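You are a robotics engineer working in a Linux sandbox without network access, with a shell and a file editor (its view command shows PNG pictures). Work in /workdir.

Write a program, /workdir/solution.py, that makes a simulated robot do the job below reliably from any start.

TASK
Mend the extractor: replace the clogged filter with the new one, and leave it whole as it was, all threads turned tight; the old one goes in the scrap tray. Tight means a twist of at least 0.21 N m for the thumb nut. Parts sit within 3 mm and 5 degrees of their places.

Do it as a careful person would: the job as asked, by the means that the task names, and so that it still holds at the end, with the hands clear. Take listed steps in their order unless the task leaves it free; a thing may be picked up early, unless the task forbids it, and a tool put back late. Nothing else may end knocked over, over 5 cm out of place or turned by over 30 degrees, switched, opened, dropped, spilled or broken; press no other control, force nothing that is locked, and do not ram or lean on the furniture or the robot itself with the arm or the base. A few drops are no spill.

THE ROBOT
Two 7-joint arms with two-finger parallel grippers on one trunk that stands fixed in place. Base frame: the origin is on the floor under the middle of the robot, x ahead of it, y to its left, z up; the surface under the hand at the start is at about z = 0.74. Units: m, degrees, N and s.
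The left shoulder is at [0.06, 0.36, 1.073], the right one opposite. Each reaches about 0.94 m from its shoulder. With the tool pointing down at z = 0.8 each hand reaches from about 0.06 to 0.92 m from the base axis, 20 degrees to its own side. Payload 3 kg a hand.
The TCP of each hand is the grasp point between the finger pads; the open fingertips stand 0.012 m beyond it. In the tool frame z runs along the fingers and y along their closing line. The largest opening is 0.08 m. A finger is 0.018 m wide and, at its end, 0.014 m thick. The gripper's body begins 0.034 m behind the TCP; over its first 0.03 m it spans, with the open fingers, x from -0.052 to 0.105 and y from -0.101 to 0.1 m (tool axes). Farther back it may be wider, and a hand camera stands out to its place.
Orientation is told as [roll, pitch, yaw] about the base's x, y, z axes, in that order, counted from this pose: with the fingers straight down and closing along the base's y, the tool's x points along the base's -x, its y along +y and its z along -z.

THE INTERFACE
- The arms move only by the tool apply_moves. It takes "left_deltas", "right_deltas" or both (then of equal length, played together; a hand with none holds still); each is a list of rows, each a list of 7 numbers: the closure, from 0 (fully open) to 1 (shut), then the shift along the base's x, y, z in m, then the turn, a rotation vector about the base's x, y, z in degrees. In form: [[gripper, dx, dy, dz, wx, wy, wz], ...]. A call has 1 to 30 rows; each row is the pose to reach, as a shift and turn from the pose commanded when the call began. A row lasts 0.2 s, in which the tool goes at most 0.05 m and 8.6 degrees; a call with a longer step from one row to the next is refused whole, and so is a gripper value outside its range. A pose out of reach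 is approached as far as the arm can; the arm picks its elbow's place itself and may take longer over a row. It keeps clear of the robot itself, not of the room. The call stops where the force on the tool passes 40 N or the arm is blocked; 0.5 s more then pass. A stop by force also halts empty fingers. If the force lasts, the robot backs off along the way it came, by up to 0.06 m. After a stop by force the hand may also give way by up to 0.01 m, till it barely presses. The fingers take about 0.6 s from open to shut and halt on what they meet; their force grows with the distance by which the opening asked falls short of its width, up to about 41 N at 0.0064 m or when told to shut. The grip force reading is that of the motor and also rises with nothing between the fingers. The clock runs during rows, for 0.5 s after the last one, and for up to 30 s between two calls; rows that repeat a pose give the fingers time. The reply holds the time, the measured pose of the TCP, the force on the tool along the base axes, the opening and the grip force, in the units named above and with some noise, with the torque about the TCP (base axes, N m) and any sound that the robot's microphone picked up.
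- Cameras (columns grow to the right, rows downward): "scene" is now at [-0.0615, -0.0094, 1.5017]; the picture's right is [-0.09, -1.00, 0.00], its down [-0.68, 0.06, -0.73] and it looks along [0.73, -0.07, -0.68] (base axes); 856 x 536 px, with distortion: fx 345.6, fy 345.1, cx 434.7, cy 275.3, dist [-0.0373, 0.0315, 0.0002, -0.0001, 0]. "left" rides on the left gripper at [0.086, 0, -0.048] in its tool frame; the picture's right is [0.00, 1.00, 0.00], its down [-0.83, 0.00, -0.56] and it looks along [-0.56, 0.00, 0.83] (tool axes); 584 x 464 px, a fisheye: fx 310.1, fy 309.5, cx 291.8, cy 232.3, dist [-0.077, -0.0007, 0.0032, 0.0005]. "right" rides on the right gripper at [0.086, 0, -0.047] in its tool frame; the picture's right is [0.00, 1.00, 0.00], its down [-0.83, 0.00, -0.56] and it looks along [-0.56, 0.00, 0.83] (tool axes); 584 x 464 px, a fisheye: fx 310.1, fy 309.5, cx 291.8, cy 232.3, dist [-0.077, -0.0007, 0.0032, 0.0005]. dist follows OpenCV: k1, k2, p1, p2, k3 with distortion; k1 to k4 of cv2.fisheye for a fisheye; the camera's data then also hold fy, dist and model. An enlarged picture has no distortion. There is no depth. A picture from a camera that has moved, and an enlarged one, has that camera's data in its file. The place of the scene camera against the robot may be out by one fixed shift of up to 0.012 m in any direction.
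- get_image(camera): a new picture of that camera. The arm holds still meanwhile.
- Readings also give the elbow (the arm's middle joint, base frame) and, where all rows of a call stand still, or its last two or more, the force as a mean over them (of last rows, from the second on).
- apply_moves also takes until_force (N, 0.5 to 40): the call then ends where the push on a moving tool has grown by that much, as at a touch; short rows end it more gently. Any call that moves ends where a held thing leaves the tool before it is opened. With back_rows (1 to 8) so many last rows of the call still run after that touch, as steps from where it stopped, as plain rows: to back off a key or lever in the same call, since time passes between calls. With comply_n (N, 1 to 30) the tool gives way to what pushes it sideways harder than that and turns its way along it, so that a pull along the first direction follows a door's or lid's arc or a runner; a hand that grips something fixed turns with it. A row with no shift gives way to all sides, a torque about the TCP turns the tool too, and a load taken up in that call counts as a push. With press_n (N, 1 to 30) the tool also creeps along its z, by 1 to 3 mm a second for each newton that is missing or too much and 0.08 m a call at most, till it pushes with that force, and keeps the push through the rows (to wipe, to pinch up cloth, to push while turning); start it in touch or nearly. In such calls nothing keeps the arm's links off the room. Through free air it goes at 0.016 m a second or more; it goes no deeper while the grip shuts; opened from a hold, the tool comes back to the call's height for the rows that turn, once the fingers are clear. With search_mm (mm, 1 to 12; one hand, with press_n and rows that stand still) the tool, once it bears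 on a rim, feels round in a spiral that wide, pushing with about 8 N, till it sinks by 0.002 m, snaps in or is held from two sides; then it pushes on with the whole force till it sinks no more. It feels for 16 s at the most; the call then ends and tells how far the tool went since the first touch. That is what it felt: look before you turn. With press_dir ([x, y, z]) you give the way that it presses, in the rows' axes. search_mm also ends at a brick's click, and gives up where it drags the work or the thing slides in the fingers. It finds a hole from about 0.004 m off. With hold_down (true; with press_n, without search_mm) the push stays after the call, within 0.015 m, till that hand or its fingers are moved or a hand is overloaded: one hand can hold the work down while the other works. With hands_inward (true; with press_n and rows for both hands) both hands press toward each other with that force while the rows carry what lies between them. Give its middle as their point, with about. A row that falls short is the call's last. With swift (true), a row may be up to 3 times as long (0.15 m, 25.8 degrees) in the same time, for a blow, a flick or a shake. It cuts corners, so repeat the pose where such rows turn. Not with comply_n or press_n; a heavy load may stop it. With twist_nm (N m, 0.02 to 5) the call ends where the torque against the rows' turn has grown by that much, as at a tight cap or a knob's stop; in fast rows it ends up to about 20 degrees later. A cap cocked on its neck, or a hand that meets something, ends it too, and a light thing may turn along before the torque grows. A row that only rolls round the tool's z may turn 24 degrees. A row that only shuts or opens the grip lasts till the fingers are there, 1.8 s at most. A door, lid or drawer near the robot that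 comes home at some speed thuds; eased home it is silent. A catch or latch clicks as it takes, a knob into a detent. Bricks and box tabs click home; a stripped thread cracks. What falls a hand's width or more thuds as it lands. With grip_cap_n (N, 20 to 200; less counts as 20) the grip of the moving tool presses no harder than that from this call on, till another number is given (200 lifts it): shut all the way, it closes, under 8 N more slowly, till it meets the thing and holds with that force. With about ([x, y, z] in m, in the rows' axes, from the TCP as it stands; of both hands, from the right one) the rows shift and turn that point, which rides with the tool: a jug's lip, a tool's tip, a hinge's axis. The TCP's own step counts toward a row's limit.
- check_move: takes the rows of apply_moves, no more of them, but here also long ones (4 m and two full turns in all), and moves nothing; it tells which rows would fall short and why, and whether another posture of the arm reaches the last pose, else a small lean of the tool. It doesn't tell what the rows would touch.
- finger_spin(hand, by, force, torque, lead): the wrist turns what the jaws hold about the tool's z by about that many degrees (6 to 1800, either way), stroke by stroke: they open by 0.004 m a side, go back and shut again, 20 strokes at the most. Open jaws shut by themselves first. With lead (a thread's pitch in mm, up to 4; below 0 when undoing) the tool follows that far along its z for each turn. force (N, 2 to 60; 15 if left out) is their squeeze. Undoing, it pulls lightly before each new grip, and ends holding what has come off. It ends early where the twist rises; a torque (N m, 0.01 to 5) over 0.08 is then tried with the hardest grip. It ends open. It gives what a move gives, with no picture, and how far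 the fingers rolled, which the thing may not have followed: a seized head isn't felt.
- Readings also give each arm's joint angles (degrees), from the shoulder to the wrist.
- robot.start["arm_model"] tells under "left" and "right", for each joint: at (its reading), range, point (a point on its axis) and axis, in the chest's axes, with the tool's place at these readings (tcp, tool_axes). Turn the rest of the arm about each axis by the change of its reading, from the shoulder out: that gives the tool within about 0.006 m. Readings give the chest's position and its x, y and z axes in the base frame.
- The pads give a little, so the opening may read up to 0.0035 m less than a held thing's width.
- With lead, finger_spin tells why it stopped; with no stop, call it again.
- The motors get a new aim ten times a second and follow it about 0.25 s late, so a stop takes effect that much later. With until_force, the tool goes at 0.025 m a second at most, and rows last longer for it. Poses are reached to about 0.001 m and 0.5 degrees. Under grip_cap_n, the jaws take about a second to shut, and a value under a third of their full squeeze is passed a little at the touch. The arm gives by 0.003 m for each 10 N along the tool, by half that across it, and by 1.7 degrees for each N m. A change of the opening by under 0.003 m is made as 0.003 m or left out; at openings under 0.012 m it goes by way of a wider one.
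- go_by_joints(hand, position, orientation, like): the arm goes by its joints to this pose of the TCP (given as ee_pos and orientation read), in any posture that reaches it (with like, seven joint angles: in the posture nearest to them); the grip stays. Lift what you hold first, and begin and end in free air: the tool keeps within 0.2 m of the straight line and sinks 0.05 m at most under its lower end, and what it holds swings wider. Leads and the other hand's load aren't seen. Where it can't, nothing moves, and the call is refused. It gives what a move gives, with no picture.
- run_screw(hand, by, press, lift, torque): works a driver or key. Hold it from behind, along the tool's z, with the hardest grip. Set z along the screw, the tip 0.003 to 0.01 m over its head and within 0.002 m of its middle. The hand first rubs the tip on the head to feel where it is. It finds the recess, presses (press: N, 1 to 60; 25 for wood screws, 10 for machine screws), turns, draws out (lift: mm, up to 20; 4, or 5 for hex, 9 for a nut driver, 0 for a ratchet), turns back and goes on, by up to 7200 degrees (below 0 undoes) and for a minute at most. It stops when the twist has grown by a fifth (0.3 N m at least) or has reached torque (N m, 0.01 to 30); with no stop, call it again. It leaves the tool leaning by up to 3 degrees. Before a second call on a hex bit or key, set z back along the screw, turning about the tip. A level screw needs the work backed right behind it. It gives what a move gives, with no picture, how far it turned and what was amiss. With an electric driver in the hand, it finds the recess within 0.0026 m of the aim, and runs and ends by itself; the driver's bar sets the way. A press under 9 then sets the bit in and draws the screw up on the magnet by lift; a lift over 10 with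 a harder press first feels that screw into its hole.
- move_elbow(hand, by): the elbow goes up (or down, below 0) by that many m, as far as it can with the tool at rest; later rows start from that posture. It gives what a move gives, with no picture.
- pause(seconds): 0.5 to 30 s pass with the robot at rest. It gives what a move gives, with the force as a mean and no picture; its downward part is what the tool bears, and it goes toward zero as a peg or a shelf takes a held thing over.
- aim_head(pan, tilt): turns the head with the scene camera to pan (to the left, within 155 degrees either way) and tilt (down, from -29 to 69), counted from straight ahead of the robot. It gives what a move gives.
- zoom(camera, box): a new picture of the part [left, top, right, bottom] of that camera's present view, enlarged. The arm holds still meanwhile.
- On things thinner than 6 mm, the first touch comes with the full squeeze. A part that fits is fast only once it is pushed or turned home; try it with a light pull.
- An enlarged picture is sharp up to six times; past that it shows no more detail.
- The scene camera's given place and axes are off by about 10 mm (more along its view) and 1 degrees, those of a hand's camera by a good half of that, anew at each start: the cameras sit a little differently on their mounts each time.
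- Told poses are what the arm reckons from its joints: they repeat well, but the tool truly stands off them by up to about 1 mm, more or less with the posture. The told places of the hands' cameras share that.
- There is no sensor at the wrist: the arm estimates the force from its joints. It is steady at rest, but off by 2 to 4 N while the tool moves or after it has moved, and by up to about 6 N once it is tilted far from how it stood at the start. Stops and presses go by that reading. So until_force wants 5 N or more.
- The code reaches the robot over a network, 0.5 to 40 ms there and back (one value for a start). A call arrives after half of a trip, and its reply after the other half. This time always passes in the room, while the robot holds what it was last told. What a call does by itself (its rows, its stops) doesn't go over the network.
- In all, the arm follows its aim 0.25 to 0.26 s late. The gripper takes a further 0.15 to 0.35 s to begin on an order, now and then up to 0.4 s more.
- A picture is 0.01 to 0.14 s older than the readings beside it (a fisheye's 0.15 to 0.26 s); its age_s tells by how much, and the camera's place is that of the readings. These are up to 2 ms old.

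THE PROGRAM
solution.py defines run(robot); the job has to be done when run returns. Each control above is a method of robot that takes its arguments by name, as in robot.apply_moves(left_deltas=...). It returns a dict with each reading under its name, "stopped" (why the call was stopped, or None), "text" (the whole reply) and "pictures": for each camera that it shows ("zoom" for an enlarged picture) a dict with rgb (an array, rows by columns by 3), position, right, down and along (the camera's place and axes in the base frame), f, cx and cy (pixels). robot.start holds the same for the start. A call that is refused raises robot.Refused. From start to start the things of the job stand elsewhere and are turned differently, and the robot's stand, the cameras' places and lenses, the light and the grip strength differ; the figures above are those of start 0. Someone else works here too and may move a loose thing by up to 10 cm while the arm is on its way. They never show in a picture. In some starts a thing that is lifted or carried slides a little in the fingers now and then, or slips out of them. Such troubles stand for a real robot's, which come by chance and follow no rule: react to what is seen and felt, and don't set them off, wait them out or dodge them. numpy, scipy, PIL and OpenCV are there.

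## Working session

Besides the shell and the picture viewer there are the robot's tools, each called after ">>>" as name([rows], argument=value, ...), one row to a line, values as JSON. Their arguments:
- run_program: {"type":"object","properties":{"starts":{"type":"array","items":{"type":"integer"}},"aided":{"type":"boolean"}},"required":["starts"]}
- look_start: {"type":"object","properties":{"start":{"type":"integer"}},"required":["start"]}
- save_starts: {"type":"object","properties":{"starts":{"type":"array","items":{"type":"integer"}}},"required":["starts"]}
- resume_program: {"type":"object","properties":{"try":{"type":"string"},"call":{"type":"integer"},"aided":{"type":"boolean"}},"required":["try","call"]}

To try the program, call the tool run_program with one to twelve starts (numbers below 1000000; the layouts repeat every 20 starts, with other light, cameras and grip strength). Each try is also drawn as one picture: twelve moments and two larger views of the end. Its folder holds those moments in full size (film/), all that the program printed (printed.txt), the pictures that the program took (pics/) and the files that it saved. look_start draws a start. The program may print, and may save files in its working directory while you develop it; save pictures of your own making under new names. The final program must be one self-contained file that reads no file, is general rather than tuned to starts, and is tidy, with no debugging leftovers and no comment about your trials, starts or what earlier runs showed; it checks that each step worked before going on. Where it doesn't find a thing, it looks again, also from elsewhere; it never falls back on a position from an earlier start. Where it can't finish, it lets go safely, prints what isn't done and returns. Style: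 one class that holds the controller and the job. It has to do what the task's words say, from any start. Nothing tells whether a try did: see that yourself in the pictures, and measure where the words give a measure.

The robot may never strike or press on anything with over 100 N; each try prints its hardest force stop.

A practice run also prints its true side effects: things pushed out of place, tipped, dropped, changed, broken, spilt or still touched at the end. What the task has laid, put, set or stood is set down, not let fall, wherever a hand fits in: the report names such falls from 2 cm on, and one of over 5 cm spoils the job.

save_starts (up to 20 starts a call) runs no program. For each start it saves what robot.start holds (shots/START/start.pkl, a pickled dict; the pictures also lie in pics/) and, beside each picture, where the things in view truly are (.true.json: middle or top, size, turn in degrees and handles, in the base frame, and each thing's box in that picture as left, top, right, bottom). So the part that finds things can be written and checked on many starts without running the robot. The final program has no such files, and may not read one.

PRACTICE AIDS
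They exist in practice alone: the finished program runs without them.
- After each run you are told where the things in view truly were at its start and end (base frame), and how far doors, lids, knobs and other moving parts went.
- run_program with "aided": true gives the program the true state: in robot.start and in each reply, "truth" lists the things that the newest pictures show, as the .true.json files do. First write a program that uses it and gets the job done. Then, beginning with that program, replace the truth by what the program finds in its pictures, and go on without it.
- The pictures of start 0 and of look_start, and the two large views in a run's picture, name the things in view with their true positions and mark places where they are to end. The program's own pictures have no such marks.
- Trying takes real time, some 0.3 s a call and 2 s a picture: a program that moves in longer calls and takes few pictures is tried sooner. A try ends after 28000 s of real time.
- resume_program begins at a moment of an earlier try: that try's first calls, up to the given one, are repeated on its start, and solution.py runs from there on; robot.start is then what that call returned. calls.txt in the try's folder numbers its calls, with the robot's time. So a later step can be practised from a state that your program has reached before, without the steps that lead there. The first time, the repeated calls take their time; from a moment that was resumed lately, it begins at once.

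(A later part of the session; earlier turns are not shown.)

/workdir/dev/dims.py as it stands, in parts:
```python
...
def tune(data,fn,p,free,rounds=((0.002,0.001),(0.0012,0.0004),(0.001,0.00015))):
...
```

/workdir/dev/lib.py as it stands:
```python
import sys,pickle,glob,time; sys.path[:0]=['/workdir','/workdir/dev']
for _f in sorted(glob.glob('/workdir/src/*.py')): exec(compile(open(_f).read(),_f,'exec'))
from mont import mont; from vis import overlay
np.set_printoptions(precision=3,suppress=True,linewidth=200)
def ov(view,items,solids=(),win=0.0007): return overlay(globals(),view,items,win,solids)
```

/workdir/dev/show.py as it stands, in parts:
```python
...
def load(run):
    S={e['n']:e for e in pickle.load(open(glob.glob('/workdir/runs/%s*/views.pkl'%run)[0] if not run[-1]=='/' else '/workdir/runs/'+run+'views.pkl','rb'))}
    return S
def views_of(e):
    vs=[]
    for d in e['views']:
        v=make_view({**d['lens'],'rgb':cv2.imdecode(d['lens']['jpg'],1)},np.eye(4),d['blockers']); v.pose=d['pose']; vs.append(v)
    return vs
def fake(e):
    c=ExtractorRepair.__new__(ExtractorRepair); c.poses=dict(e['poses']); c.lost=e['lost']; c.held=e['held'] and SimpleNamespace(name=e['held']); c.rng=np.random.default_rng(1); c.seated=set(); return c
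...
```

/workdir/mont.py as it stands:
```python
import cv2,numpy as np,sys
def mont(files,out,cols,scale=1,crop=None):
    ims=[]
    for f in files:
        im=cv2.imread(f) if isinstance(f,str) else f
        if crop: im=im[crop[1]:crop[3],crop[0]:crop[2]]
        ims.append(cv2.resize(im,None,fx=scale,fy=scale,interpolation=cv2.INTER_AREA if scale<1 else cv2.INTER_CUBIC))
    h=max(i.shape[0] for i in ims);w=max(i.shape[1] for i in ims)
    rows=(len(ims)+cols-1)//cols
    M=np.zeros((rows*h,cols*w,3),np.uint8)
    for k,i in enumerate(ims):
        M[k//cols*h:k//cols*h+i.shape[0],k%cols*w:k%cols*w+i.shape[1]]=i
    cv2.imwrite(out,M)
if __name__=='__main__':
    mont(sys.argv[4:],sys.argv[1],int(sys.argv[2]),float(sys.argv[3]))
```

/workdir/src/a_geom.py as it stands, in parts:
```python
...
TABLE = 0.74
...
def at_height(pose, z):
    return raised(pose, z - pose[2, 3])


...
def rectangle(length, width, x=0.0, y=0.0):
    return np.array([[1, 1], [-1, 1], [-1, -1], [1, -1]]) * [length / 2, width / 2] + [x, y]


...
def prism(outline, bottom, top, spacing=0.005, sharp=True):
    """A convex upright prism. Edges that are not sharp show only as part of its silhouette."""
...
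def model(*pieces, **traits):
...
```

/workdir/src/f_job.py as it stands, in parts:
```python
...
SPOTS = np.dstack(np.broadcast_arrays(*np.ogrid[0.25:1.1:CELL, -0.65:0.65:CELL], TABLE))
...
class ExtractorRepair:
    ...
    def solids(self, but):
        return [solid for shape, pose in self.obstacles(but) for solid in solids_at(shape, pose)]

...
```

View /workdir/pics/m1.png

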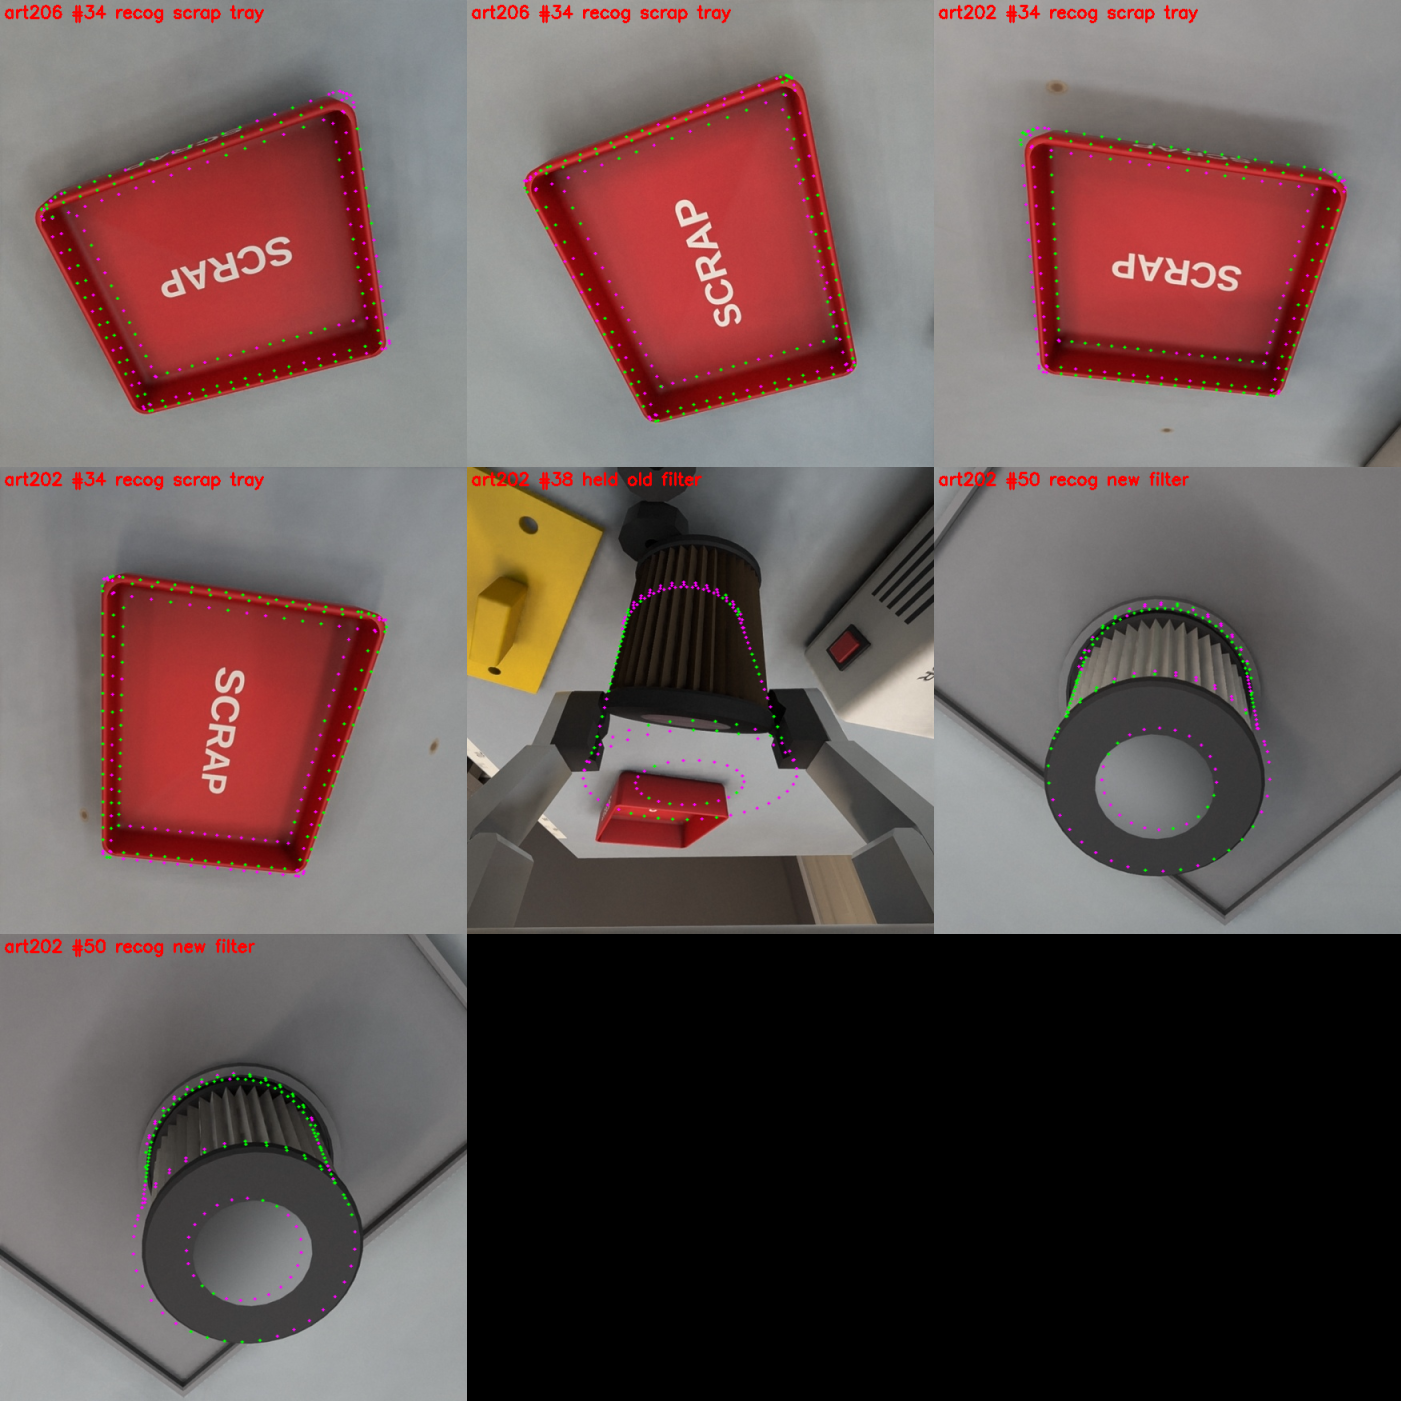

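```bash
cd /workdir && cat > dev/dims3.py <<'E'
import sys; sys.path.insert(0,'dev')
from show import *
import dims
def tray(l=0.139,w=0.119,th=0.003,lo=0.004,hi=0.03,c=0.008):
    return model(*[prism(rectangle(l-2*c,th,y=s*(w-th)/2),lo,hi,0.006,sharp=False) for s in(-1,1)],*[prism(rectangle(th,w-2*c,x=s*(l-th)/2),lo,hi,0.006,sharp=False) for s in(-1,1)])
data=[]
for run,n in (('206',34),('202',34),('211',38),('200',38),('201',34),('213',34),('203',37)):
    e=load('020_start%s/'%run)[n]; data.append((views_of(e),at_height(e['pose'],TABLE),fake(e).solids('scrap tray')))
f=lambda **k: tray(**k)
p,fits=dims.tune(data,f,dict(l=0.139,w=0.119,th=0.003,lo=0.004,hi=0.03),[.01,.01,.0003,.01,.01,5],rounds=((0.002,0.0007),(0.0015,0.0005),(0.0012,0.0004),(0.001,0.00015)))
for f in fits: print(f.pose[:3,3])
mont([cv2.resize(ov(v,[(tray(**p),f.pose)]),(584,584)) for (vs,_,_),f in list(zip(data,fits))[-3:-1] for v in vs],'pics/m1.png',2,0.9)
E
python3 dev/dims3.py
```

```text
{'l': 139.55, 'w': 119.65, 'th': 3.0, 'lo': 3.85, 'hi': 29.6} 0.402 [0.67 0.67 0.68 0.63 0.65 0.62 0.62]
[ 0.78 -0.35  0.74]
[ 0.61 -0.17  0.74]
[ 0.73 -0.13  0.74]
[ 0.67 -0.22  0.74]
[ 0.66 -0.11  0.74]
[ 0.6  -0.18  0.74]
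[ 0.64 -0.17  0.74]
```

View /workdir/pics/m1.png

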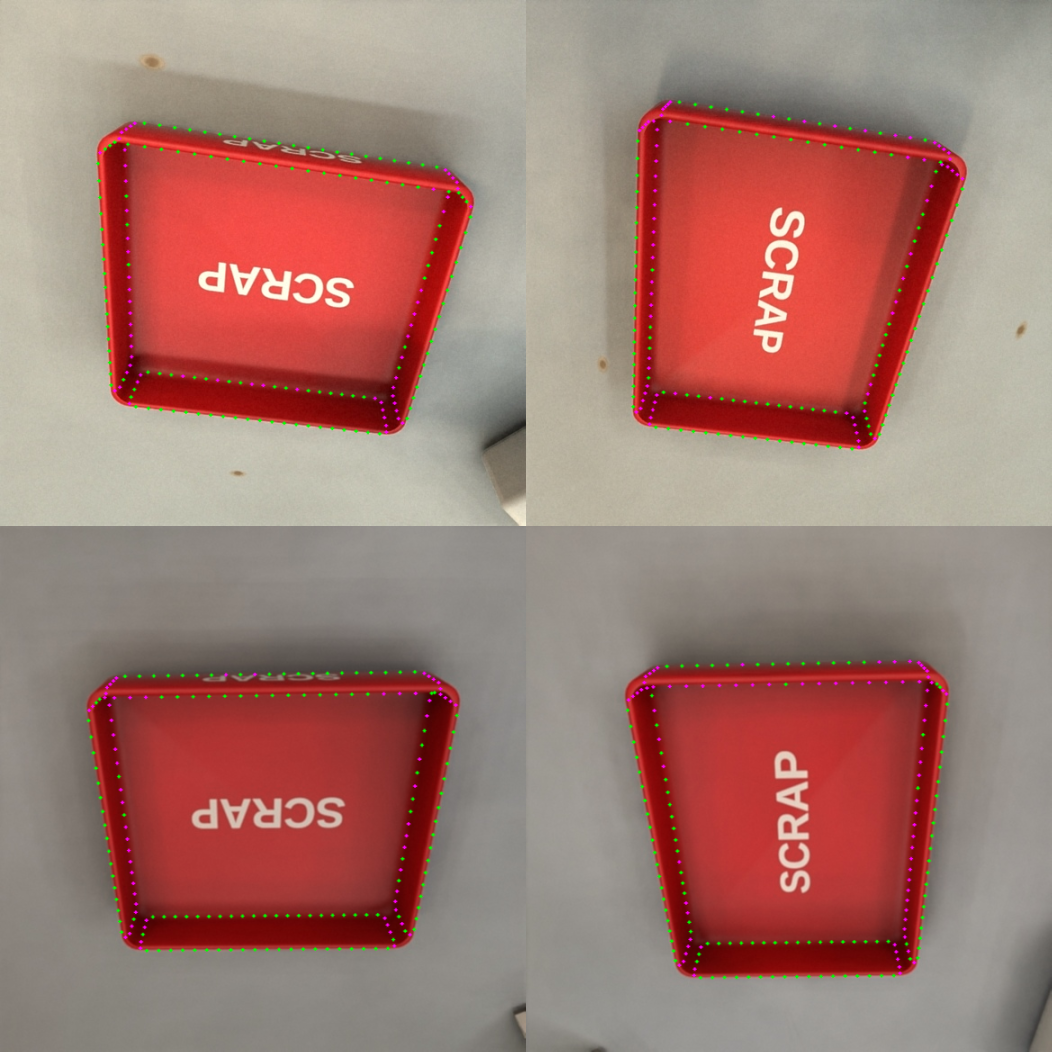

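```bash
cd /workdir && f(){ awk "/$2/{p=1} p{print; n++} n>$3{exit}" runs/020_start$1/trace.txt | grep -v "grasps\|swing" | cut -c1-160; }; f 200 "bring second nut True" 30; echo; f 205 "bring first nut True" 17; echo;  f 203 "bring second nut True" 12; echo; f 213 "bring first nut True" 30
```

```text
 689  901.1 l == bring second nut True
 698  916.0 r   recog second nut #65 [579.5 -25.3 740.0 y-76.5 t0.0] d[ 0.4 -1.1  0. ] [['0.96/148', '0.63/204']] 0.2s
 699  916.0 r   located second nut err [-0.5 -1.3  0.5] true yaw -15.0 tilt 0
 708  930.8 l   recog extractor #66 [766.9 26.7 740.0 y-116.1 t0.0] d[-0.6  0.3  0. ] [['0.72/219']] 0.5s
 709  930.8 l   located extractor err [-1.1 -0.3 -0.3] true yaw -116.0 tilt 0
 712  936.2 r   plan pitch 0 q 0 from [579.5 -25.3 755.0 y58.5 t0.0] to [742.7 -22.7 874.0 y48.9 t0.0] direct 0.2s
 716  942.7 r   confirm second nut #67 0.88/71 [0.3 0.7 0.1]
 727  953.3 r   inhand #68 0.87/64 [-0.   0.6 -0.4] [ 0.1 -0.2  0. ] w 0.0265
 732  960.4 r   confirm extractor #69 0.73/99 [ 0.8 -0.3 -0. ]
 733  960.4 r   inhand #70 0.88/61 [ 0.2  0.3 -0.1] [0.1 0.2 0. ] w 0.0265
 744  969.5 r   lower 4.1 xy [ 0.7 -0.3] F [-0.1, -2.1, 3.5]
 746  970.2 r   inhand #71 0.88/61 [ 0.1  0.3 -0. ] [0.1 0.2 0. ] w 0.0265
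 759  981.2 r   lower 4.3 xy [-0.1  0.1] F [-0.2, -2.2, 4.0]
 761  982.0 r   inhand #72 0.88/61 [ 0.1  0.3 -0.1] [ 0.1  0.2 -0. ] w 0.0265
 775  994.0 r   lower 4.5 xy [ 0.3 -0.7] F [0.2, -2.2, 2.6]
 777  994.7 r   inhand #73 0.88/61 [ 0.1  0.3 -0. ] [0.1 0.2 0. ] w 0.0265
 790 1006.1 r   lower 5.5 xy [0.4 0.8] F [-0.6, -1.3, 4.2]
 792 1007.0 r   inhand #74 0.83/61 [ 0.3  0.3 -0.1] [ 0.1  0.3 -0. ] w 0.0265
 805 1018.2 r   lower 5.4 xy [0.5 0.4] F [0.2, -1.9, 4.2]
 807 1018.9 r   inhand #75 0.86/61 [ 0.   0.3 -0. ] [0.1 0.1 0. ] w 0.0265
 821 1031.1 r   lower 5.1 xy [-0.2 -0. ] F [-0.1, -0.5, 2.3]
 823 1031.9 r   inhand #76 0.89/61 [ 0.   0.3 -0. ] [0.1 0.1 0. ] w 0.0265
 834 1040.7 r   lower 0.3 xy [0.2 0.1] F [-0.6, -2.1, 1.8]
 844 1051.4 r   recog second nut #77 [743.4 -23.3 859.9 y-85.3 t0.0] d[-0.2  0.5  0.6] [['0.96/145', '0.61/201']] 0.1s
 845 1051.4 r   located second nut err [-0.6 -0.3  0.4] true yaw -25.0 tilt 0
 845 1051.4 r == screw second nut

 589  784.0 l == bring first nut True
 595  791.5 l   recog first nut #55 [525.5 81.0 740.0 y-74.8 t0.0] d[-0.2  0.1  0. ] [['0.96/148', '0.65/201']] 0.2s
 596  791.5 l   located first nut err [ 0.5 -0.   0.5] true yaw -15.0 tilt 0
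 602  799.0 l   recog extractor #56 [661.4 4.6 740.0 y-115.5 t0.0] d[ 0.2 -0.   0. ] [['0.69/212']] 0.5s
 603  799.0 l   located extractor err [ 0.4 -0.4 -0.3] true yaw -115.0 tilt 0
 604  799.0 l   plan pitch 0 q 0 from [525.5 81.0 755.0 y-89.8 t0.0] to [685.1 54.3 874.0 y-100.5 t0.0] direct 0.1s
 608  806.4 l   confirm first nut #57 0.92/71 [ 0.2 -0.2  0.1]
 613  811.8 l   inhand #58 0.81/64 [-0.5  0.2 -0.6] [ 0.1 -0.1  0. ] w 0.0264
 618  820.4 l   confirm extractor #59 0.71/114 [ 0.1  1.  -0.1]
 619  820.4 l   inhand #60 0.90/64 [-0.2  0.1  0.1] [ 0.1 -0.1 -0. ] w 0.0264
 635  834.7 l   lower 3.7 xy [ 0.2 -0.7] F [-0.2, -0.8, 4.2]
 637  835.4 l   inhand #61 0.84/64 [-0.2  0.1  0.1] [ 0.1 -0.1 -0. ] w 0.0264
 650  846.3 l   lower 3.8 xy [-0.5  0.6] F [0.5, -1.9, 4.6]
 652  847.1 l   inhand #62 0.87/64 [-0.2  0.1  0.1] [ 0.1 -0.  -0. ] w 0.0264
 669  861.0 l   lower 0.2 xy [-0.6 -0.6] F [-5.4, -0.6, 7.2]
 679  872.0 l   recog first nut #63 [685.5 54.5 859.4 y-85.4 t0.0] d[ 0.4 -0.3  0.2] [['0.96/142', '0.63/197']] 0.1s
 680  872.0 l   located first nut err [ 0.5  0.5 -0.1] true yaw -26.0 tilt 0

 633  815.8 l == bring second nut True
 640  824.6 l   recog second nut #66 [555.1 -40.1 740.0 y-74.7 t0.0] d[ 0.1 -0.1  0. ] [['0.95/145', '0.69/200']] 0.2s
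 641  824.6 l   located second nut err [ 0.1 -0.1  0.5] true yaw -15.0 tilt 0
 647  832.1 l   recog extractor #67 [639.1 94.4 740.0 y-95.7 t0.0] d[ 0. -0.  0.] [['0.68/152']] 0.5s
 648  832.1 l   located extractor err [ 0.1  0.4 -0.3] true yaw -96.0 tilt 0
 649  832.1 l   plan pitch 0 q 0 from [555.1 -40.1 755.0 y-89.7 t0.0] to [633.6 39.7 874.0 y-80.7 t0.0] direct 0.2s
 653  839.5 l   confirm second nut #68 0.89/71 [-0.  -0.4  0.1]
 657  844.8 l SETBACK RuntimeError: the fingers missed the second nut
 665  854.5 l   recog second nut #69 None  [[], []] 0.7s
 671  862.3 l   recog second nut #70 [649.4 -66.6 742.3 y-133.7 t34.7]  [[], ['0.75/145', '0.75/145', '0.60/204']] 0.9s
 677  870.5 l   recog second nut #71 [644.1 -66.5 740.0 y108.8 t0.0] d[-5.3  0.1 -2.3] [['0.70/142', '0.54/201'], ['0.97/142', '0.97/142', '0.67/201']] 1.4s
 678  870.5 l   located second nut err [1.1 0.5 0.5] true yaw -40.0 tilt 0

 578  748.9 l == bring first nut True
 584  756.8 l   recog first nut #54 [661.3 89.4 740.0 y14.7 t0.0] d[ 0.2 -0.1  0. ] [['0.97/145', '0.77/201']] 0.2s
 585  756.8 l   located first nut err [0.3 0.4 0.5] true yaw 75.0 tilt 0
 591  764.7 l   recog extractor #55 [450.0 13.5 740.0 y150.4 t0.0] d[0.4 0.2 0. ] [['0.73/189']] 0.5s
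 592  764.7 l   located extractor err [-0.   0.5 -0.3] true yaw -29.0 tilt 0
 593  764.7 l   plan pitch 0 q 0 from [661.3 89.4 755.0 y-30.3 t0.0] to [497.8 -13.7 874.0 y-44.6 t0.0] direct 0.2s
 597  770.8 l   confirm first nut #56 0.91/71 [ 0.1 -0.5  0.1]
 605  779.6 l SETBACK RuntimeError: the fingers missed the first nut
 613  789.7 l   recog first nut #57 [714.1 68.8 747.7 y-141.3 t61.6] d[ 52.9 -20.5   7.7] [[], ['0.71/59', '0.73/26', '0.71/24']] 1.1s
 619  797.6 l   recog first nut #58 [728.4 52.8 740.0 y-75.4 t0.0] d[ 14.3 -16.   -7.7] [['0.53/167', '0.46/194'], ['0.97/145', '0.97/142', '0.75/200']] 1.4s
 625  805.7 l   recog first nut #59 [728.4 52.9 740.0 y-75.1 t0.0] d[0.  0.1 0. ] [['0.95/148', '0.75/204']] 0.1s
 626  805.7 l   located first nut err [-0.6  0.9  0.5] true yaw 75.0 tilt 0
 632  813.7 l   recog extractor #60 [449.4 13.2 740.0 y150.8 t0.0] d[-0.6 -0.2  0. ] [['0.69/185']] 0.5s
 633  813.7 l   located extractor err [-0.6  0.2 -0.3] true yaw -29.0 tilt 0
 634  813.7 l   plan pitch 0 q 0 from [728.4 52.9 755.0 y-30.1 t0.0] to [497.4 -13.6 874.0 y-44.2 t0.0] direct 0.2s
 638  819.9 l   confirm first nut #61 0.93/71 [-0.4 -0.2  0.1]
 639  822.3 l    ! stopped in row 5 (left hand): the force on the tool changed by as much as was asked; the commanded pose now lies on the row's line, as far al
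 639  822.3 l SETBACK RuntimeError: stopped in row 5 (left hand): the force on the tool changed by as much as was asked
 647  832.2 l   recog first nut #62 [728.4 53.0 740.0 y14.8 t0.0] d[-0.1  0.1  0. ] [['0.95/148', '0.73/204']] 0.2s
 648  832.2 l   located first nut err [-0.6  1.   0.5] true yaw 75.0 tilt 0
 654  840.3 l   recog extractor #63 [449.6 13.3 740.0 y150.5 t0.0] d[0.2 0.1 0. ] [['0.68/191']] 0.4s
 655  840.3 l   located extractor err [-0.4  0.3 -0.3] true yaw -29.0 tilt 0
 656  840.3 l   plan pitch 0 q 0 from [728.4 53.0 755.0 y-30.2 t0.0] to [497.5 -13.7 874.0 y-44.5 t0.0] direct 0.1s
 660  846.4 l   confirm first nut #64 0.92/71 [-0.1 -0.3  0.1]
 673  859.0 l   inhand #65 0.83/71 [ 0.1 -0.  -1.3] [-0.1  0.3 -0. ] w 0.0264
 678  866.8 l   confirm extractor #66 0.81/73 [-0.   0.5  0. ]
 679  866.8 l   inhand #67 0.84/71 [-0.1 -0.  -0. ] [-0.1 -0.6  0. ] w 0.0264
 690  875.8 l   lower 0.2 xy [0.7 0.4] F [-1.1, 3.6, 6.6]
```

```bash
cd /workdir && for s in 200 205 201 213; do grep "swing\|==" runs/020_start$s/trace.txt | cut -d'>' -f1 | cut -c1-90 | grep -B1 " l   swing" | grep -v "^--"; echo; done;  python3 - <<'E'
import pickle,glob,sys
sys.path.insert(0,'dev')
from lib import *
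for r in ('020_start200','020_start205'):
  for f in sorted(glob.glob(f'runs/{r}/state*.pkl'), key=lambda s:int(s.split('state')[1][:-4]))[:13]:
    d=pickle.load(open(f,'rb'))['readings']
    if d['left_ee_pos'][0]>.31: print(f.split('state')[1][:-4], d['left_ee_pos'], d['left_orientation'][2], d['left_joint angles'], d['left_elbow'])
E
```

```text
   2    3.6 l   swing [2.2, -5.9, 3.3, 130.5, 0.4, 55.4, 5.2] -
   4    6.4 r   swing [10.8, -13.5, 7.2, 137.7, 2.2, 55.9, 16.7] -
  29   37.2 l   swing [1.5, 51.4, 36.8, 70.7, -30.5, 67.5, -71.1] -
 188  278.3 l == unscrew second nut
 190  282.6 l   swing [-0.7, 27.1, 29.1, 106.7, -16.8, 50.6, 55.6] -
 274  440.9 l == bring second nut False
 276  446.1 l   swing [10.6, 61.0, 35.9, 54.5, -32.2, 72.6, -30.6] -
 380  564.9 l == bring old filter True
 426  618.3 l   swing [-10.4, 40.0, 42.6, 113.6, -40.0, 42.5, -3.1] -
 689  901.1 l == bring second nut True
 691  905.9 l   swing [23.4, 45.0, -3.2, 72.3, 2.6, 62.5, 43.8] -
 701  920.3 r   swing [-10.2, 27.9, 46.3, 112.6, -25.8, 50.3, -28.1] -
 711  936.2 l   swing [2.8, 50.9, 34.7, 70.2, -28.6, 67.4, -31.8] -
 950 1234.0 l == screw first nut
1041 1401.2 l   swing [5.9, 47.4, 22.9, 71.6, -18.5, 64.6, 53.6] -

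   2    3.0 l   swing [15.2, -8.6, 5.0, 130.9, 0.9, 57.7, 19.6] -
 373  546.9 l == bring old filter True
 375  550.8 l   swing [-40.6, 16.4, 34.2, 123.0, -13.1, 44.2, 54.2] -
 840 1104.3 l == screw first nut
 940 1277.7 l   swing [24.5, 32.5, 1.9, 93.4, -1.1, 54.4, 45.6] -

   2    2.7 l   swing [5.5, -18.4, 2.6, 138.8, 1.0, 59.6, 7.5] -
 326  479.5 l == bring cover False
 371  531.8 l   swing [-60.1, 20.1, 71.3, 132.6, -27.9, 44.1, -89.0] -
 378  539.8 l == bring old filter True
 446  615.4 l   swing [22.5, 59.5, 24.9, 66.1, -24.9, 59.2, -26.8] -
 796 1048.8 l == screw first nut
 897 1222.6 l   swing [1.9, 47.2, 21.7, 71.4, -17.5, 64.5, 53.2] -

   2    3.6 l   swing [4.5, -3.2, 1.5, 129.6, 0.1, 53.6, 5.9] -
 374  526.4 l == bring old filter True
 376  529.6 l   swing [-2.9, -12.9, -13.9, 156.6, -4.9, 36.0, 48.3] -
 852 1109.6 l == screw first nut
 949 1277.2 l   swing [6.6, 17.1, 34.6, 122.1, -13.8, 44.8, -35.4] -

136 [0.7939, 0.0777, 0.9139] -73.6 [4.8, 61.9, 33.2, 51.2, -29.8, 74.2, -42.6] [0.3659, 0.2889, 1.1612]
188 [0.6314, 0.0838, 0.93] 19.0 [-0.7, 27.1, 29.1, 106.7, -16.8, 50.6, 55.6] [0.2689, 0.3219, 1.3212]
274 [0.7445, -0.0211, 0.9138] -71.1 [10.6, 61.0, 35.9, 54.5, -32.2, 72.6, -30.6] [0.355, 0.2549, 1.167]
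332 [0.5716, -0.0191, 0.9303] 8.5 [11.3, 27.1, 27.8, 106.4, -15.9, 50.4, 55.1] [0.2569, 0.282, 1.3208]
380 [0.635, 0.4085, 0.9303] 50.0 [-27.7, 16.6, 23.4, 120.7, -9.2, 44.3, 51.5] [0.219, 0.4061, 1.354]
549 [0.7385, 0.0403, 0.9301] 19.8 [16.1, 45.7, 13.3, 72.0, -10.6, 63.1, 50.1] [0.3261, 0.263, 1.2358]
623 [0.7381, 0.0401, 0.9296] 19.4 [24.7, 45.2, 0.8, 71.8, -0.5, 63.1, 44.8] [0.3158, 0.241, 1.2368]
689 [0.7593, 0.0891, 0.9297] 23.8 [23.4, 45.0, -3.2, 72.3, 2.6, 62.5, 43.8] [0.32, 0.252, 1.238]
950 [0.7121, -0.0103, 0.93] 15.3 [14.3, 47.3, 22.7, 71.7, -18.3, 64.3, 53.5] [0.327, 0.2591, 1.2309]
48 [0.6588, 0.0073, 0.9298] -115.5 [-2.5, 42.2, 41.9, 89.7, -31.1, 60.3, -67.8] [0.3199, 0.3162, 1.266]
126 [0.6868, 0.057, 0.9123] -69.1 [-0.7, 40.6, 32.9, 90.2, -25.1, 56.6, -29.2] [0.3191, 0.3178, 1.268]
181 [0.5173, 0.0856, 0.93] 14.1 [-1.7, 10.6, 32.7, 129.9, -8.1, 41.3, 50.8] [0.188, 0.319, 1.371]
265 [0.6371, -0.0432, 0.913] -68.0 [2.1, 46.2, 43.0, 86.7, -34.6, 61.2, -14.5] [0.327, 0.2938, 1.248]
319 [0.5284, -0.118, 0.9306] -0.7 [14.8, 35.3, 36.2, 97.1, -24.0, 56.0, 59.1] [0.2758, 0.2521, 1.2931]
373 [0.6202, 0.4287, 0.9297] 52.2 [-40.6, 16.4, 34.2, 123.0, -13.1, 44.2, 54.2] [0.208, 0.425, 1.3569]
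519 [0.6529, 0.0108, 0.9301] 14.3 [11.0, 35.0, 23.4, 92.8, -15.9, 55.4, 54.0] [0.2919, 0.281, 1.289]
589 [0.6527, 0.0095, 0.9296] 14.4 [24.5, 33.0, 7.2, 92.8, -4.8, 54.5, 47.8] [0.2747, 0.251, 1.2928]
680 [0.6766, 0.0592, 0.93] 18.7 [29.2, 32.4, -3.8, 93.6, 2.7, 54.1, 43.1] [0.271, 0.2478, 1.2959]
743 [0.6289, -0.0384, 0.9293] 10.0 [35.7, 34.0, -0.9, 90.9, 0.8, 55.2, 44.6] [0.2601, 0.2179, 1.2891]
840 [0.6298, -0.0414, 0.9304] 9.8 [32.6, 34.2, 3.1, 90.5, -1.9, 55.1, 46.1] [0.265, 0.224, 1.288]
```

```bash
cd /workdir && python3 - <<'E'
import json,glob,pickle,sys
sys.path.insert(0,'dev')
from lib import *
for i in range(20):
    o={}
    for f in glob.glob(f'shots/{i}/pics/*.true.json'):
        T=json.load(open(f)); T=T if isinstance(T,list) else T.get('things',T)
        for t in T:
            if any(k in t['name'] for k in ('shirt','leaflet','mug','spool')): o[t['name'][-7:]]=(t.get('centre',[0,0])[:2],t.get('yaw'))
    print(i,o)
ims=[]
for f in sorted(glob.glob('runs/020*/')):
    d=pickle.load(open(sorted(glob.glob(f+'state*.pkl'))[0],'rb')); r=d['room']; P=SPOTS[r>0]
    print(f,P[:,0].min(),P[P[:,1].argmax()])
E
```

```text
0 {}
1 {}
2 {'t-shirt': ([0.799, 0.567], None)}
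3 {}
4 {}
5 {}
6 {}
7 {'leaflet': ([0.902, 0.073], -73.0)}
8 {}
9 {}
10 {'leaflet': ([0.926, 0.047], -87.0)}
11 {}
12 {'t-shirt': ([0.749, 0.517], None)}
13 {}
14 {'leaflet': ([0.905, 0.063], -90.0)}
15 {}
16 {}
17 {'t-shirt': ([0.699, 0.567], None), 'leaflet': ([0.887, 0.057], -102.0)}
18 {}
19 {}
runs/020_start200/ 0.445 [0.445 0.645 0.74 ]
runs/020_start201/ 0.45 [0.45  0.645 0.74 ]
runs/020_start202/ 0.395 [0.395 0.645 0.74 ]
runs/020_start203/ 0.355 [0.365 0.645 0.74 ]
runs/020_start205/ 0.435 [0.435 0.645 0.74 ]
runs/020_start206/ 0.5 [0.515 0.55  0.74 ]
runs/020_start211/ 0.44 [0.445 0.645 0.74 ]
runs/020_start213/ 0.29 [0.295 0.645 0.74 ]
```

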